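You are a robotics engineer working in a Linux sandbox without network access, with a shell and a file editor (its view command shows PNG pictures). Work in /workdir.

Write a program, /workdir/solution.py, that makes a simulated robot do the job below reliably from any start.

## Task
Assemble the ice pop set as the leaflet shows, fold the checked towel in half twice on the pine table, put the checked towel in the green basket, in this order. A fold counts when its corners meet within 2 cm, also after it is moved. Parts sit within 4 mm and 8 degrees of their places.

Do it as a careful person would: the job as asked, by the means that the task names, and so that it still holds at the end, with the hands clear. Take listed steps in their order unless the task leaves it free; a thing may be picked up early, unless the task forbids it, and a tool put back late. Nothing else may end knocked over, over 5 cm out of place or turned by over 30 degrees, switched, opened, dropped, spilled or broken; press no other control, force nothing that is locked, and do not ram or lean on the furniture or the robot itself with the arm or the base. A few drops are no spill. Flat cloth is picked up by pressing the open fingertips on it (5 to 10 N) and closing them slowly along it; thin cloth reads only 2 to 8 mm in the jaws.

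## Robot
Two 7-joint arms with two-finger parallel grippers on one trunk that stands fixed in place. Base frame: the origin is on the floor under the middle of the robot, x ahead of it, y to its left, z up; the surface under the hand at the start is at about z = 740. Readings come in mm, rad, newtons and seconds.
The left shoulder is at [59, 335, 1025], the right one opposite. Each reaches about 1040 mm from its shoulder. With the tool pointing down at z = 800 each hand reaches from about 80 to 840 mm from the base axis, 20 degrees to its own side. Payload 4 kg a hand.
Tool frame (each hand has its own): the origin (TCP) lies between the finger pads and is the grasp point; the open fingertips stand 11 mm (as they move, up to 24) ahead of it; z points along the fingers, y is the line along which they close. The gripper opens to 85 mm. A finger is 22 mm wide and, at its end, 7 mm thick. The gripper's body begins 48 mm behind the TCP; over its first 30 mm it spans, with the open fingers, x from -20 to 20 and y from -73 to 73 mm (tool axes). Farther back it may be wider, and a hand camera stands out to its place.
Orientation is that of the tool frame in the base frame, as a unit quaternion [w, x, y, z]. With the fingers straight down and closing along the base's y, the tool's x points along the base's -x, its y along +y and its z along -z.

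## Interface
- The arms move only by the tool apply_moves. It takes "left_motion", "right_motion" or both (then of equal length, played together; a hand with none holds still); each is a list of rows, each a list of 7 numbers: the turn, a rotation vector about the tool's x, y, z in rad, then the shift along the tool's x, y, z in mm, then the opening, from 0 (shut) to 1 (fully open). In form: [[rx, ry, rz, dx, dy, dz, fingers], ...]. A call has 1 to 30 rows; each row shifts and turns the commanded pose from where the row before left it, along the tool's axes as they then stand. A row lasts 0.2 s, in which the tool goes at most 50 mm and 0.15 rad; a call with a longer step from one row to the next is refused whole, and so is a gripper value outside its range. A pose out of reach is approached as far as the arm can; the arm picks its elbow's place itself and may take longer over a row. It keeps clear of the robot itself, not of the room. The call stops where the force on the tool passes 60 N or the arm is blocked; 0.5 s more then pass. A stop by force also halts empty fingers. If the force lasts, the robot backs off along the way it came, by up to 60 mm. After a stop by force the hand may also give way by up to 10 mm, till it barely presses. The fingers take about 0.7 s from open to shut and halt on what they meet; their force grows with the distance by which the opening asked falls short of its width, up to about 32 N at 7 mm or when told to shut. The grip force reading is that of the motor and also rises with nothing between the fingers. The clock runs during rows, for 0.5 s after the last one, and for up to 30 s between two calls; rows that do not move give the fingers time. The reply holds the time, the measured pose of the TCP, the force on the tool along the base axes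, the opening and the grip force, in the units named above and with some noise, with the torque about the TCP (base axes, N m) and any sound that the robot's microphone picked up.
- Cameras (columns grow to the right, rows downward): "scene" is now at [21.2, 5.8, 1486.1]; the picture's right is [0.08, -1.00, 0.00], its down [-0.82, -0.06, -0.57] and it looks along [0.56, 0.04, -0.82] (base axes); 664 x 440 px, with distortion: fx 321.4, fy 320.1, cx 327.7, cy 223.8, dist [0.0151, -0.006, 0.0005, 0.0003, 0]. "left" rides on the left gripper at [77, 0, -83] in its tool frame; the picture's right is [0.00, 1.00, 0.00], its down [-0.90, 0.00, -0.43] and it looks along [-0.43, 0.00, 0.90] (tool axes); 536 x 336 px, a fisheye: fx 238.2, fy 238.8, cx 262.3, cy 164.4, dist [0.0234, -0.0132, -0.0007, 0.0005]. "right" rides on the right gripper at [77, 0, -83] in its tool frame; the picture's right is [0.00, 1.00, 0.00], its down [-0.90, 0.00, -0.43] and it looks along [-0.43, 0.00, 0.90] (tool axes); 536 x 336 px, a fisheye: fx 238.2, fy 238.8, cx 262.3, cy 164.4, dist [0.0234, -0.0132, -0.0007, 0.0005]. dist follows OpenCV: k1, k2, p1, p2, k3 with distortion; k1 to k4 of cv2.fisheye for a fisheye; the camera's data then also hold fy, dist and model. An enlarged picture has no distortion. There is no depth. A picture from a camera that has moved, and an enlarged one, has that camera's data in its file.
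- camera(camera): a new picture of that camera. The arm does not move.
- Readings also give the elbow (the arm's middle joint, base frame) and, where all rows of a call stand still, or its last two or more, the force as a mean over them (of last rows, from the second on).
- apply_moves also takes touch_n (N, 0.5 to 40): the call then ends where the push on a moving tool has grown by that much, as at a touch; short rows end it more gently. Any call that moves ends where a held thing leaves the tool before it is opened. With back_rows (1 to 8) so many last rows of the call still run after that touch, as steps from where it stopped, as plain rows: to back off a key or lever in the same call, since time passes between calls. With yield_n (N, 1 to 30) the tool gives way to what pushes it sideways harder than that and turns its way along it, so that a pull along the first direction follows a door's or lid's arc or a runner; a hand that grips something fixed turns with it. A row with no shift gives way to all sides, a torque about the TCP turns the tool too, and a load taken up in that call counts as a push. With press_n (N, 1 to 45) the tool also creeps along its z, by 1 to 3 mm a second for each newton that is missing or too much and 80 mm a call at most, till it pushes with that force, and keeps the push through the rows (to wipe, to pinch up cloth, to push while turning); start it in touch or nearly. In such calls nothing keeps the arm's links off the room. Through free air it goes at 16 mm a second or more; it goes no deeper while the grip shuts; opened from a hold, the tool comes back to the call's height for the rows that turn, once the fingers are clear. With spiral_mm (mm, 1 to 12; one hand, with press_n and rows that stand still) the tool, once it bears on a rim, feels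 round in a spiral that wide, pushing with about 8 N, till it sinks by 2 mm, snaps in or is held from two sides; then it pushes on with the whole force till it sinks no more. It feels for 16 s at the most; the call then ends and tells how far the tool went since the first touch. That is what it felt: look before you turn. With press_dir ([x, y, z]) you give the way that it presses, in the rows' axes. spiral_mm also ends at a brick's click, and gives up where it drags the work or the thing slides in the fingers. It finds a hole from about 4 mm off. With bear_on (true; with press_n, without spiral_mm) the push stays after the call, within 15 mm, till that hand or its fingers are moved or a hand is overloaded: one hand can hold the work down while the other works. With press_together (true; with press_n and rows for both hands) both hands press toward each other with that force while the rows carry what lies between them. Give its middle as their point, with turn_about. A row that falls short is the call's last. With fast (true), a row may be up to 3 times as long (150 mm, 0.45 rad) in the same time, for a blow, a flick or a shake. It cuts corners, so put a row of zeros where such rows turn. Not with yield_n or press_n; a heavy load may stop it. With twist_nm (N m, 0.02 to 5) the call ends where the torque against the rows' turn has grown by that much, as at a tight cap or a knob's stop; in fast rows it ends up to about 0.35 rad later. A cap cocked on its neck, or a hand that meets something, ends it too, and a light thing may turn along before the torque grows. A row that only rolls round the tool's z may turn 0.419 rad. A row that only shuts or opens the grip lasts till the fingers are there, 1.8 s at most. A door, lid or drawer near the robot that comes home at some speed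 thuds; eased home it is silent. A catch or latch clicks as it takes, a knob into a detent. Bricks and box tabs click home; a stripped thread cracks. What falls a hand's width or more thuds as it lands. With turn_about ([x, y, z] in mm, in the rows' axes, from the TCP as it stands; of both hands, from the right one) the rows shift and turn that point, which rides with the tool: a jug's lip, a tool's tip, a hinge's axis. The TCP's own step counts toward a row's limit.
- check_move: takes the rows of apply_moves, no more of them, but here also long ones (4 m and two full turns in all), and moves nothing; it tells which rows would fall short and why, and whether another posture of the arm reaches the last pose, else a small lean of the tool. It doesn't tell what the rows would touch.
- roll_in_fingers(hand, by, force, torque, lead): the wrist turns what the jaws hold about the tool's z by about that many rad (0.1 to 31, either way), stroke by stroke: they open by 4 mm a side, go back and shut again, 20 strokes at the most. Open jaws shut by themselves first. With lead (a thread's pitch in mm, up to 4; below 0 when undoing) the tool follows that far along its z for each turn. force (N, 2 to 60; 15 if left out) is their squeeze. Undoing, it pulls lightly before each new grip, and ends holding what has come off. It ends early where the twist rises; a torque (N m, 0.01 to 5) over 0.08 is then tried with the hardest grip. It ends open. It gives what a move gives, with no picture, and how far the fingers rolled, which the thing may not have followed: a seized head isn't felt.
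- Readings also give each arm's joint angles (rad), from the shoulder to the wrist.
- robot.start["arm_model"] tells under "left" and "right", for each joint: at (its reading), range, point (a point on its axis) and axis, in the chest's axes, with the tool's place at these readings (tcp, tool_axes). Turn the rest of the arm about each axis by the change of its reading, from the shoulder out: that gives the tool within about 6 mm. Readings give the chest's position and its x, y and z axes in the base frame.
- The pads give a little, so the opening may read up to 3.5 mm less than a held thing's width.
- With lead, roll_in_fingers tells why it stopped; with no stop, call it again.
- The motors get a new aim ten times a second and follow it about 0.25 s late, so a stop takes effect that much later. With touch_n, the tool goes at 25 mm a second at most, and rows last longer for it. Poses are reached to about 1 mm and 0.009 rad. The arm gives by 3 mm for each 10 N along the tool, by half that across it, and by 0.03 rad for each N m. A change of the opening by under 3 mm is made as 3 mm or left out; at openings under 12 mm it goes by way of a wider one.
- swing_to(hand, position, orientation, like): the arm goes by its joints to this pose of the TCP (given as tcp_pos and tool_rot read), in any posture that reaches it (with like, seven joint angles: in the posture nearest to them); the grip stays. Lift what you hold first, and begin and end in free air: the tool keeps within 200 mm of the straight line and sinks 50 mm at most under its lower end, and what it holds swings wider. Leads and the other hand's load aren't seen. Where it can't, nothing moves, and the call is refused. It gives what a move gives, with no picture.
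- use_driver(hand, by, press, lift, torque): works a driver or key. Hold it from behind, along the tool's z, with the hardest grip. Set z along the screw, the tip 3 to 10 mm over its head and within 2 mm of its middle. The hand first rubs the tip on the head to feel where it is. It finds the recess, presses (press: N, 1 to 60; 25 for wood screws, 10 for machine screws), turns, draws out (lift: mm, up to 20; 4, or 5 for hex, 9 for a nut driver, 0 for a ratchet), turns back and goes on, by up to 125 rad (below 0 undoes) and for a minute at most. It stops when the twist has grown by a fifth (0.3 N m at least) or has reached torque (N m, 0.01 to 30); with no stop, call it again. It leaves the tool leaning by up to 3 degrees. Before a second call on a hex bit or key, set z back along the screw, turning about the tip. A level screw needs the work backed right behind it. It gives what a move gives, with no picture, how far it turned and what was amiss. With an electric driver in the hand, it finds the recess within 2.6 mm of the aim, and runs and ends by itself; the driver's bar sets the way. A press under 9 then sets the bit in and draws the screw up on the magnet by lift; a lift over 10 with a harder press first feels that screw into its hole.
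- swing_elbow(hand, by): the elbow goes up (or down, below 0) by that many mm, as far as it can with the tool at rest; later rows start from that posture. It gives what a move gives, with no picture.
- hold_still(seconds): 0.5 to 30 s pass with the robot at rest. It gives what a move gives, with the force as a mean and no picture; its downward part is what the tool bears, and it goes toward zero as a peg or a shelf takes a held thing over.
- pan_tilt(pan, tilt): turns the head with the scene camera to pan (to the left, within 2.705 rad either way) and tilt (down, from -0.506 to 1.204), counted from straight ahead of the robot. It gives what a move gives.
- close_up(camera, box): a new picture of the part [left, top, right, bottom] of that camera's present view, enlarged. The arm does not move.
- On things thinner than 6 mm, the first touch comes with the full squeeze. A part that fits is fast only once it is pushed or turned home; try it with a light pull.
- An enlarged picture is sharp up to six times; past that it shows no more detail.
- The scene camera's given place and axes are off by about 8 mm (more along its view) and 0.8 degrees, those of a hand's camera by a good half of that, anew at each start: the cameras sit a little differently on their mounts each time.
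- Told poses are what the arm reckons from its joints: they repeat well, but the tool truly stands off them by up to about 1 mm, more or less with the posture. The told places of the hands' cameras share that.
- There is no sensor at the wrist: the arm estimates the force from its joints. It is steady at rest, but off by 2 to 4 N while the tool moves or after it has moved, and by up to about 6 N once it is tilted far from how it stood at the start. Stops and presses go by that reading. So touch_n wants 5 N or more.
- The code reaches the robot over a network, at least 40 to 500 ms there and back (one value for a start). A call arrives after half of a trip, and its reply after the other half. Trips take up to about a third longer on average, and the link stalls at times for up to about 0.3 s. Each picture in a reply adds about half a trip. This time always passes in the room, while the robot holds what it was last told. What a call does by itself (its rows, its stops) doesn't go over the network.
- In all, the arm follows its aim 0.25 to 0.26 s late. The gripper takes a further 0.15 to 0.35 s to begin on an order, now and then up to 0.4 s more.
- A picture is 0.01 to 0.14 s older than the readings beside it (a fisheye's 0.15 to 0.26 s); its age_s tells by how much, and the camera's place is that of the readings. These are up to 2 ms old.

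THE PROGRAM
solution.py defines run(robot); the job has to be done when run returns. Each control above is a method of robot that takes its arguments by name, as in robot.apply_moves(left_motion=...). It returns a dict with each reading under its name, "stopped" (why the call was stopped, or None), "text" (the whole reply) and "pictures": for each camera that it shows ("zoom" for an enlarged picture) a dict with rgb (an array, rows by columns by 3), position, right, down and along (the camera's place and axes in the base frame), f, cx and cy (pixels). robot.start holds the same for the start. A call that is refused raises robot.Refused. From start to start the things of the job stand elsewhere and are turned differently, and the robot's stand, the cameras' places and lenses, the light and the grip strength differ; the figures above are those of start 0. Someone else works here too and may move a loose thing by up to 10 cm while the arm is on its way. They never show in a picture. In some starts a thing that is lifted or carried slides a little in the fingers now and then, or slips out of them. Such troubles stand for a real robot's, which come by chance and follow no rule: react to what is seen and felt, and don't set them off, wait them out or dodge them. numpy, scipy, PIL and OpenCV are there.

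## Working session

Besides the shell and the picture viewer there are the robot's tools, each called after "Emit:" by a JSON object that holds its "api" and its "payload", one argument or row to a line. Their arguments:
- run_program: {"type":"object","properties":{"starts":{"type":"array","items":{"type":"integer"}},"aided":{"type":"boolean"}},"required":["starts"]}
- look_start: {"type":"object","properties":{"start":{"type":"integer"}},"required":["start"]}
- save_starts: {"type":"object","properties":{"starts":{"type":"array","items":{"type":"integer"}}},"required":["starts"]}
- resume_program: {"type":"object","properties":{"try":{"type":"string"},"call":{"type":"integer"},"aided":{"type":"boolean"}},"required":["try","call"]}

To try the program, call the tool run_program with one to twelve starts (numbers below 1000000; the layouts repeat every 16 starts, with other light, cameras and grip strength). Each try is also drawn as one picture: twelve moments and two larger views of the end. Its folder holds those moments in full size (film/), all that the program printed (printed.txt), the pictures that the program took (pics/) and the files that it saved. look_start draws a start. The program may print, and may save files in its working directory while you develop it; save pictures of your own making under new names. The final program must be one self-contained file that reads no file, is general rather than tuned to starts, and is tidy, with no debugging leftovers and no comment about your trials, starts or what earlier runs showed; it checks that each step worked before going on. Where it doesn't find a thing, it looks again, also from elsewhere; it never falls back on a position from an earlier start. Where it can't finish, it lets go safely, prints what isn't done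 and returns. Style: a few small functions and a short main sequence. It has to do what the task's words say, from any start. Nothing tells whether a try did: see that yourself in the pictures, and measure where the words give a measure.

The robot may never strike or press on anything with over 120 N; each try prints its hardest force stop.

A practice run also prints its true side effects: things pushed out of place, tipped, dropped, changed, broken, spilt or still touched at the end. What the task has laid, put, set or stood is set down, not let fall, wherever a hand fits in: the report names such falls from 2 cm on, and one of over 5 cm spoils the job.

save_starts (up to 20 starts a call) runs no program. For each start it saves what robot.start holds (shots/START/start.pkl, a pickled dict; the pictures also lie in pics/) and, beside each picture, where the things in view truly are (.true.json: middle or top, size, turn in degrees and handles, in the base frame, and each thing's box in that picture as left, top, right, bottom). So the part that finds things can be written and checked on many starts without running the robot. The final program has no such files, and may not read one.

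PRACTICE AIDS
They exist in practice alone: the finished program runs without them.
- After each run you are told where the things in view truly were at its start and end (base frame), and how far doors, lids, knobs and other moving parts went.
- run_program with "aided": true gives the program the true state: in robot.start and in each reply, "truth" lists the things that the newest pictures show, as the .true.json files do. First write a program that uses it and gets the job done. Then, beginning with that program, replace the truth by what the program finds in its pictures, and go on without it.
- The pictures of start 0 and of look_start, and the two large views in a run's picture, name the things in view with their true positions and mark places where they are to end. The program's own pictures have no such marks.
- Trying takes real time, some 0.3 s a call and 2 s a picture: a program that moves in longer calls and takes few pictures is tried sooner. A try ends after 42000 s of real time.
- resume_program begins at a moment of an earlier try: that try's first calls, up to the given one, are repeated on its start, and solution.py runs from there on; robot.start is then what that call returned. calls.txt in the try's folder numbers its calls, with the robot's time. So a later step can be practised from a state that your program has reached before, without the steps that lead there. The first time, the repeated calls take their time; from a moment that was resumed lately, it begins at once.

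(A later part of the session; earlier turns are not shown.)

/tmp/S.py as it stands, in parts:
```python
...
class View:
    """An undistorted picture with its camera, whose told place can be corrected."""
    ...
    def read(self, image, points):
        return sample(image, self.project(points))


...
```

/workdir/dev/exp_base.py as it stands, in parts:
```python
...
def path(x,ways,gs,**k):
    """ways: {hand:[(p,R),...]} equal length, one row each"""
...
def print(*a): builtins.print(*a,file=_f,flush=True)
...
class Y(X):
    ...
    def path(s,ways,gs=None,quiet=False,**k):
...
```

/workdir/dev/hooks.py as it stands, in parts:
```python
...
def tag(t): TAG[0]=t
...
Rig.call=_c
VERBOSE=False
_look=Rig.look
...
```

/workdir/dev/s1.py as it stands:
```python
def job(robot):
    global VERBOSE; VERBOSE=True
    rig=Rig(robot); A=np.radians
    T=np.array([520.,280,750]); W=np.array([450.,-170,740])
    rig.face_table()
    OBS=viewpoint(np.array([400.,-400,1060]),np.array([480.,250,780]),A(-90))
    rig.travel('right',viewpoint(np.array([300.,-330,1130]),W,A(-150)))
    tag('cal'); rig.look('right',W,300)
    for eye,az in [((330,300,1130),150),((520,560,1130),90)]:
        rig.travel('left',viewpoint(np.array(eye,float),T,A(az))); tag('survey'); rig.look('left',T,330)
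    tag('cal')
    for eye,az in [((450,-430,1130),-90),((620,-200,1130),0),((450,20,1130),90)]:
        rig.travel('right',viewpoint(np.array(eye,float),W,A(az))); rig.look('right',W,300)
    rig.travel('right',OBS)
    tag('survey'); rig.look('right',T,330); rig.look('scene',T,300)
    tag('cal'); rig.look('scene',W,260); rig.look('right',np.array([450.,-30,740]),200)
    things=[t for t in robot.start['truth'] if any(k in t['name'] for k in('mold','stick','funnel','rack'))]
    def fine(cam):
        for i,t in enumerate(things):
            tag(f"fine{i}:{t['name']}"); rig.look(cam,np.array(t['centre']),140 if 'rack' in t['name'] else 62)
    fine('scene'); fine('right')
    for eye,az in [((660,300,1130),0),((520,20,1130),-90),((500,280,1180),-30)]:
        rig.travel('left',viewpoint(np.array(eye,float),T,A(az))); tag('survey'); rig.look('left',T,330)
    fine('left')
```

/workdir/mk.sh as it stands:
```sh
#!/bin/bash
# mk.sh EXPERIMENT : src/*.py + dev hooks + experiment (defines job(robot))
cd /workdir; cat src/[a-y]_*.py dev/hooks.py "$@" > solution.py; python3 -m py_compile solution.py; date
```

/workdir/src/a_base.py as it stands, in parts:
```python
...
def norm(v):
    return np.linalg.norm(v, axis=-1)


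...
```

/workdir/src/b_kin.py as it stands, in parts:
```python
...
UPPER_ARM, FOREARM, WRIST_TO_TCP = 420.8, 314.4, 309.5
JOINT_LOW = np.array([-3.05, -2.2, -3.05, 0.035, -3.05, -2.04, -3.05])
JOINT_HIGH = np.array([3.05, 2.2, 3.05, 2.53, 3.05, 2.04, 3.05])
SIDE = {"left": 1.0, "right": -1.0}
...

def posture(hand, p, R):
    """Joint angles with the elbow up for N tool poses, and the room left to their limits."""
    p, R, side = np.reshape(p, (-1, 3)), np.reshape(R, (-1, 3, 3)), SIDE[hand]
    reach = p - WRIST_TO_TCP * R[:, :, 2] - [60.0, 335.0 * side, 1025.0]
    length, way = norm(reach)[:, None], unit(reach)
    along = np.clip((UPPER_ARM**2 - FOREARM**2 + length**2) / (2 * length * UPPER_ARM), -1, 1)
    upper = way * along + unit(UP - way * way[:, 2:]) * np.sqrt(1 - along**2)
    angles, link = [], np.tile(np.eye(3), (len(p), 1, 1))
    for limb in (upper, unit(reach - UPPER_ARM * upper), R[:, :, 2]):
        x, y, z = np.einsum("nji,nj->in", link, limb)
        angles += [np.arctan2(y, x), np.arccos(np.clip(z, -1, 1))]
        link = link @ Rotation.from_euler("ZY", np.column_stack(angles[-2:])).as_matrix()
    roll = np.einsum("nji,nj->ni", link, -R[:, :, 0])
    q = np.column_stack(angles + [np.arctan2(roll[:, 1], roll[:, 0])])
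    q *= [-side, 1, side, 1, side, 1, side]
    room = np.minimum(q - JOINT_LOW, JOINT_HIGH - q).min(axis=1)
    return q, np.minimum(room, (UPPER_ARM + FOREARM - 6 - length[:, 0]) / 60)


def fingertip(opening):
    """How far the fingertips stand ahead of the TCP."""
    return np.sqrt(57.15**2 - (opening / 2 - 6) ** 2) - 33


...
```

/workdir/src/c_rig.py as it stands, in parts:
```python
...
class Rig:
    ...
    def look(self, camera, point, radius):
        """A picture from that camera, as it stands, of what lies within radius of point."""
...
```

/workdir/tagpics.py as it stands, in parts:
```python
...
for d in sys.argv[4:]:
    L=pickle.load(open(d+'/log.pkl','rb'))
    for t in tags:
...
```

```bash
cd /workdir; cat runs/009_start0/out.txt runs/009_start7/out.txt | cut -c1-230; cat > dev/data.py <<'E'
"""offline helpers: load logged views"""
import pickle,glob,sys,cv2,numpy as np,os
def source():
    return ''.join(open(f).read() for f in sorted(glob.glob('/workdir/src/[a-y]_*.py')))
import types
S=types.ModuleType('S'); sys.modules['S']=S
open('/tmp/S.py','w').write(source())
exec(compile(source(),'/tmp/S.py','exec'),S.__dict__)
np.set_printoptions(suppress=True,linewidth=200,precision=2)
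def load(d):
    L=pickle.load(open(d+'/log.pkl','rb')); V=[]
    for e in L:
        pic=dict(rgb=cv2.imdecode(e['png'],1),f=e['f'],cx=e['centre'][0],cy=e['centre'][1],position=e['eye'],right=e['axes'][:,0],down=e['axes'][:,1],along=e['axes'][:,2])
        v=S.View(e['camera'],pic,e['mount'],e['error'])
        v.tag=e['tag']; v.e=e; v.hands=e['hands']; V.append(v)
    return V
def sheet(out,ims,nc,W=1700,labels=None):
    w=W//nc; h=int(w*max(i.shape[0]/i.shape[1] for i in ims)); T=[]
    for k,a in enumerate(ims):
        if a.ndim==2: a=np.dstack([np.clip(a*255 if a.dtype!=np.uint8 else a,0,255).astype(np.uint8)]*3)
        s=min(w/a.shape[1],h/a.shape[0]); a=cv2.resize(a,None,fx=s,fy=s,interpolation=cv2.INTER_AREA if s<1 else cv2.INTER_CUBIC)[:h,:w]
        im=np.zeros((h,w,3),np.uint8); im[:a.shape[0],:a.shape[1]]=a[:,:,::-1]
        if labels: cv2.putText(im,str(labels[k]),(3,14),0,0.5,(0,255,255),1)
        T.append(im)
    while len(T)%nc: T.append(T[0]*0)
    cv2.imwrite('/workdir/pics/'+out,np.vstack([np.hstack(T[i:i+nc]) for i in range(0,len(T),nc)]))
E
python3 - <<'E'
import sys; sys.path.insert(0,'dev')
from data import *
V=load('runs/009_start0')
A=[v for v in V if v.tag in('cal','survey')]
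sheet('a.png',[v.rgb for v in A],5,labels=[f'{v.camera} {v.tag} {v.f:.0f}' for v in A])
E
```

```text
  7.8  apply r [ 376.8 -192.9 1051.7] F [1.0, 0.5, -0.7] w 85.1 0.1 q [ 0.8 -0.1  0.5  1.9 -0.1  1.1 -1.3] 
  10.8  apply r [ 377.4 -269.9 1073.9] F [1.2, -0.2, -0.1] w 85.1 0.2 q [ 0.6 -0.1  0.6  1.9 -0.2  1.2 -2.5] 
  13.3 cal apply l [ 419.   267.4 1068.1] F [-0.3, 0.5, 2.0] w 85.1 0.0 q [ 0.4 -0.1  0.2  1.9  0.1  1.1 -3. ] 
  16.5 survey apply l [ 519.8  455.5 1087.4] F [-0.9, 1.9, 1.1] w 85.1 0.1 q [-0.4  0.5  0.2  1.1 -0.5  1.7 -1. ] 
  19.1 cal apply r [ 449.5 -327.2 1082.2] F [0.7, 1.0, 1.1] w 85.1 0.0 q [ 0.3  0.3  0.8  1.6 -0.5  1.6 -1. ] 
  22.4 cal apply r [ 527.1 -193.7 1065.5] F [-0.7, -1.8, -0.9] w 85.1 0.0 q [ 0.4  0.6  0.4  1.  -0.3  1.8 -0.1] 
  25.7 cal apply r [ 449.7  -75.6 1069.7] F [1.8, -0.9, 0.0] w 85.1 0.0 q [0.8 0.5 0.1 1.2 0.2 1.6 0.9] 
  31.7 cal apply r [ 410.4 -289.4 1077.2] F [2.9, 1.3, -2.5] w 85.1 0.0 q [-0.   0.3  0.8  1.9 -0.9  1.7 -0.6] 
  37.7 fine9:small yellow funnel apply l [ 571.7  294.5 1059.9] F [1.5, 0.6, 2.4] w 85.1 0.0 q [-0.   0.6 -0.1  0.9  0.   1.7 -0.1] 
  41.0 survey apply l [ 520.8  122.2 1084.1] F [-0.1, 0.8, 2.1] w 85.1 0.0 q [ 0.5  0.7 -0.4  0.9  0.5  1.9  0.9] 
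  43.8 survey apply l [ 453.5  308.7 1081.6] F [-0.9, -0.4, 2.1] w 85.1 0.2 q [-0.2  0.  -0.1  1.7 -0.1  1.1  0.6] 
  8.3  apply r [ 398.7 -214.1 1049. ] F [0.3, -0.5, -1.2] w 85.0 0.0 q [ 0.4  0.   0.2  1.9 -0.2  1.1 -1.2] 
  11.3  apply r [ 377.7 -270.  1074.3] F [0.0, -0.4, -1.6] w 85.0 0.1 q [ 0.3 -0.1  0.3  1.9 -0.3  1.2 -2.4] 
  27.4 cal swing l [ 419.7  268.5 1068.1] F [-0.2, 1.1, -0.1] w 85.0 0.2 q [-2.5  0.  -2.7  1.9  0.1  1.  -2.9] 
  check: left hand would fall short: row 9 (row 9: joint 1, 6 at its end (1 is at the shoulder); short by 15.0 mm and 0.087 rad; another posture of the arm reaches the last pose)
  35.6 survey swing l [ 520.5  455.1 1087.4] F [0.1, 0.5, -0.4] w 85.0 0.0 q [-0.5  0.5  0.   1.1 -0.4  1.7 -1.1] 
  38.5 cal apply r [ 450.  -327.6 1082.1] F [-0.1, 0.6, -1.5] w 85.0 0.0 q [ 0.1  0.2  0.5  1.6 -0.5  1.5 -1.1] 
  42.2 cal apply r [ 527.8 -192.8 1065.3] F [-0.7, -1.7, -1.0] w 85.0 0.0 q [ 0.3  0.6  0.1  1.  -0.2  1.7 -0.2] 
  46.1 cal apply r [ 450.2  -76.1 1069. ] F [-0.1, -0.7, 0.3] w 85.0 0.0 q [ 0.6  0.5 -0.2  1.2  0.3  1.7  0.8] 
  52.4 cal apply r [ 410.7 -288.5 1076.3] F [-0.5, -0.7, -2.4] w 85.0 0.1 q [-0.2  0.3  0.4  1.9 -0.9  1.7 -0.7] 
  62.2 fine9:small yellow funnel apply l [ 571.3  295.1 1059.4] F [1.2, 3.5, -1.9] w 85.0 0.0 q [-0.1  0.6 -0.3  1.   0.1  1.7 -0.1] 
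  65.9 survey apply l [ 520.3  122.8 1083.4] F [1.2, 1.9, 1.0] w 85.0 0.1 q [ 0.4  0.7 -0.5  0.9  0.6  1.9  0.8] 
  69.1 survey apply l [ 453.1  309.5 1081.4] F [0.7, -1.0, -0.4] w 85.0 0.0 q [-0.4  0.1 -0.3  1.7 -0.1  1.1  0.6] 
```

View /workdir/pics/a.png

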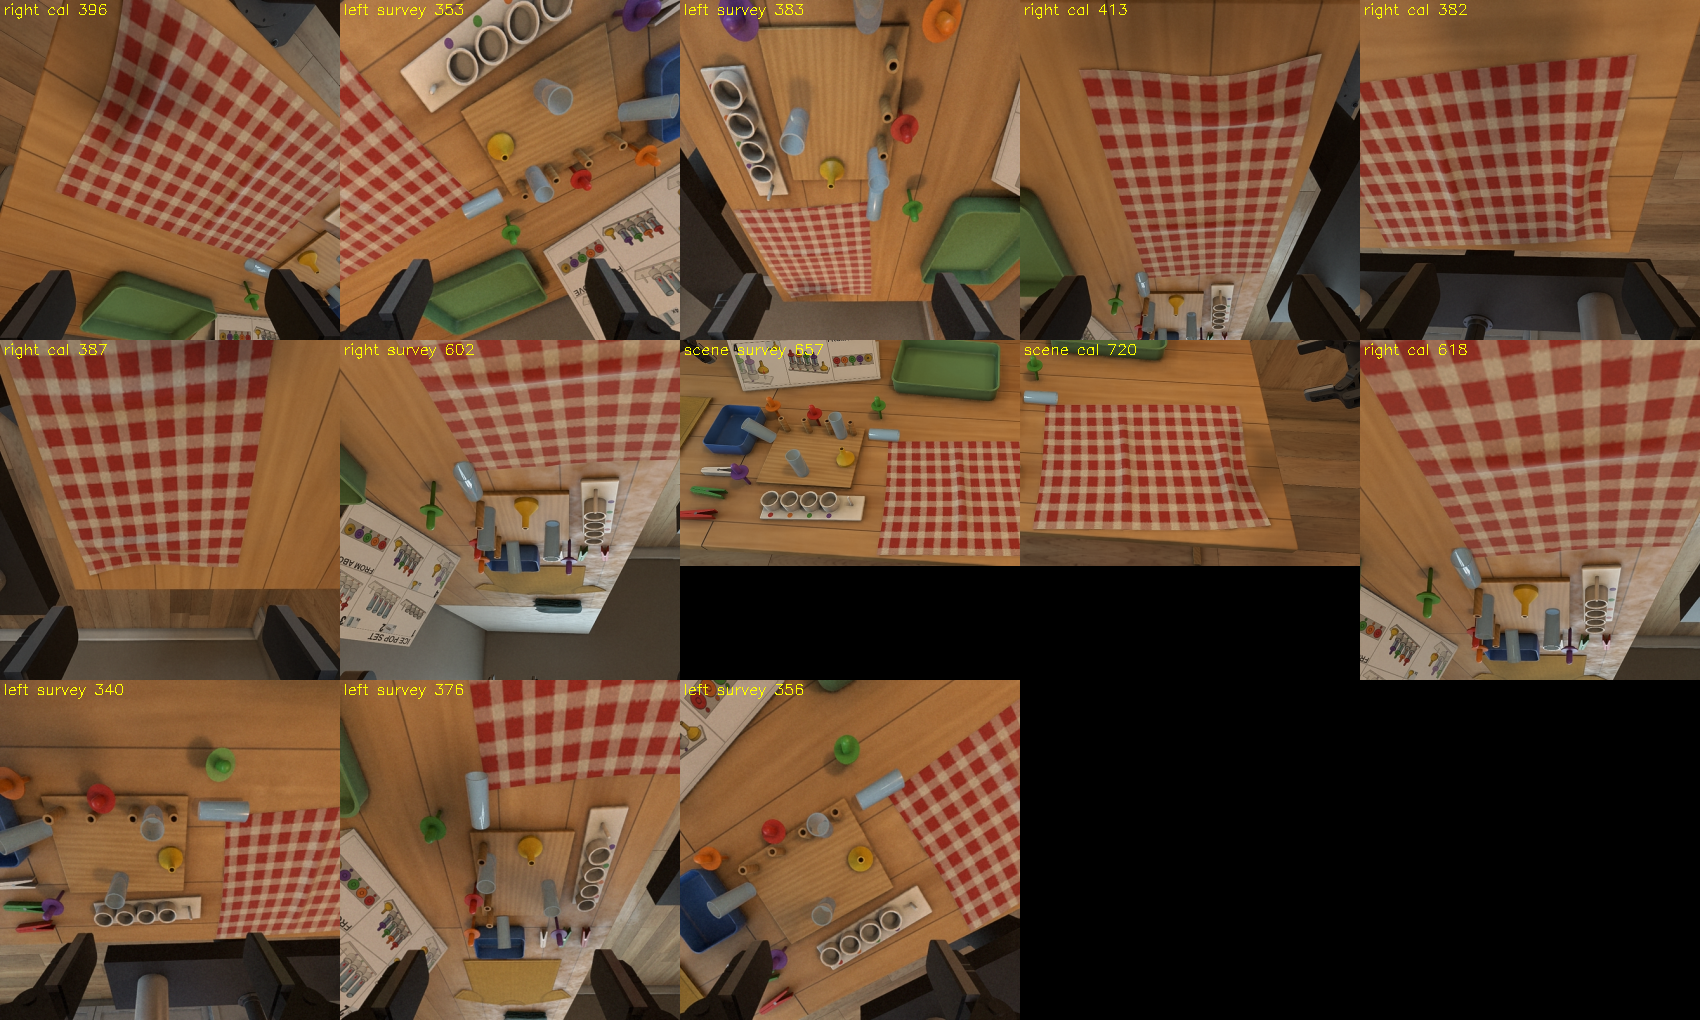

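```bash
cd /workdir; python3 - <<'E'
import sys; sys.path.insert(0,'dev')
from data import *
V=load('runs/009_start7')
A=[v for v in V if v.tag.startswith('fine') and int(v.tag[4]) in (0,1,2,4,8,9)]
sheet('a.png',[v.rgb for v in A],6,labels=[f'{v.camera} {v.tag[4:]} {v.f:.0f}' for v in A])
E
```

```text
(no output)
```

View /workdir/pics/a.png

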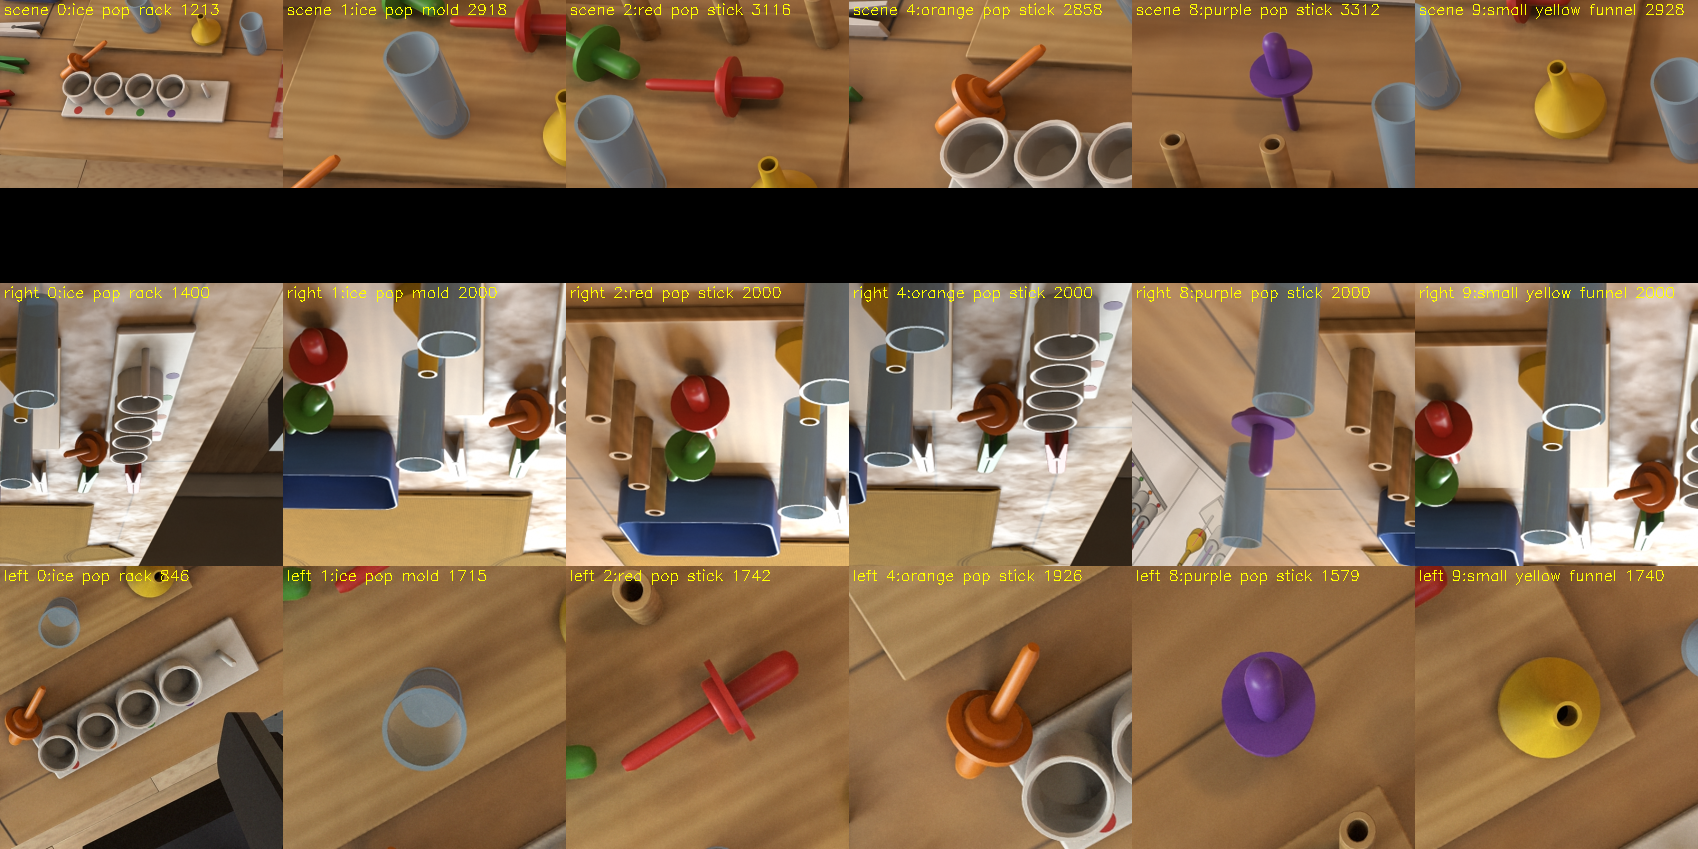

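```bash
cd /workdir; python3 - <<'E'
import re
s=open('src/b_kin.py').read()
a=s.index('def posture'); b=s.index('def fingertip')
s=s[:a]+'''def posture(hand, p, R):
    """Joint angles with the elbow up for N tool poses, and the room left to their limits."""
    p, R, side = np.reshape(p, (-1, 3)), np.reshape(R, (-1, 3, 3)), SIDE[hand]
    reach = p - WRIST_TO_TCP * R[:, :, 2] - [60.0, 335.0 * side, 1025.0]
    length = norm(reach)
    lift = np.arccos(np.clip((UPPER_ARM**2 - FOREARM**2 + length**2) / (2 * length * UPPER_ARM), -1, 1))
    bend = np.arccos(np.clip((length**2 - UPPER_ARM**2 - FOREARM**2) / (2 * FOREARM * UPPER_ARM), -1, 1))
    swivel, lean = np.arctan2(reach[:, 1], reach[:, 0]), np.arccos(reach[:, 2] / length) - lift
    forearm = Rotation.from_euler("ZY", np.column_stack([swivel, lean + bend])).as_matrix()
    wrist = forearm.transpose(0, 2, 1) @ R * [-1, -1, 1]
    q = np.column_stack([
        -side * swivel, lean, 0 * lean, bend, side * np.arctan2(wrist[:, 1, 2], wrist[:, 0, 2]),
        np.arccos(np.clip(wrist[:, 2, 2], -1, 1)), side * np.arctan2(wrist[:, 2, 1], -wrist[:, 2, 0])])
    room = np.minimum(q - JOINT_LOW, JOINT_HIGH - q).min(axis=1)
    return q, np.minimum(room, (UPPER_ARM + FOREARM - 6 - length) / 60)


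'''+s[b:]
open('src/b_kin.py','w').write(s)
s=open('dev/s1.py').read()
s=s.replace("400.,-400,1060","400.,-400,1180").replace("T,330","T,400").replace("(330,300,1130),150","(350,300,1170),140").replace("(520,560,1130)","(520,560,1170)").replace("(660,300,1130)","(660,300,1150)").replace("(520,20,1130)","(520,30,1160)").replace("W,300","W,330").replace("rig.look('scene',T,300)","rig.look('scene',T,380)")
s=s.replace("; rig.look('right',np.array([450.,-30,740]),200)","").replace("VERBOSE=True","VERBOSE=False")
open('dev/s1.py','w').write(s)
E
python3 - <<'E'
import sys; sys.path.insert(0,'/workdir/dev')
from data import *
V=load('/workdir/runs/009_start0')
for v in V[:5]:
    for h in ('left','right'): print(S.posture(h,*v.hands[h][:2]))
E
./mk.sh dev/s1.py
```

```text
(array([[-0.52,  0.45,  0.  ,  1.39, -0.01,  1.3 , -2.63]]), array([0.42]))
(array([[-0.07, -0.1 , -0.  ,  1.92, -0.31,  1.17, -2.41]]), array([0.61]))
(array([[ 0.29, -0.05, -0.  ,  1.88,  0.14,  1.05, -3.02]]), array([0.03]))
(array([[-0.07, -0.1 , -0.  ,  1.92, -0.31,  1.18, -2.4 ]]), array([0.61]))
(array([[-0.5 ,  0.52,  0.  ,  1.11, -0.38,  1.71, -1.08]]), array([0.33]))
(array([[-0.07, -0.1 , -0.  ,  1.92, -0.31,  1.18, -2.4 ]]), array([0.61]))
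(array([[-0.5 ,  0.52,  0.  ,  1.12, -0.38,  1.71, -1.09]]), array([0.33]))
(array([[-0.28,  0.23,  0.  ,  1.55, -0.38,  1.48, -1.23]]), array([0.56]))
(array([[-0.5 ,  0.53,  0.  ,  1.11, -0.38,  1.71, -1.09]]), array([0.33]))
(array([[ 0.22,  0.58,  0.  ,  1.02, -0.11,  1.73, -0.26]]), array([0.31]))
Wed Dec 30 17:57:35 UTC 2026
```

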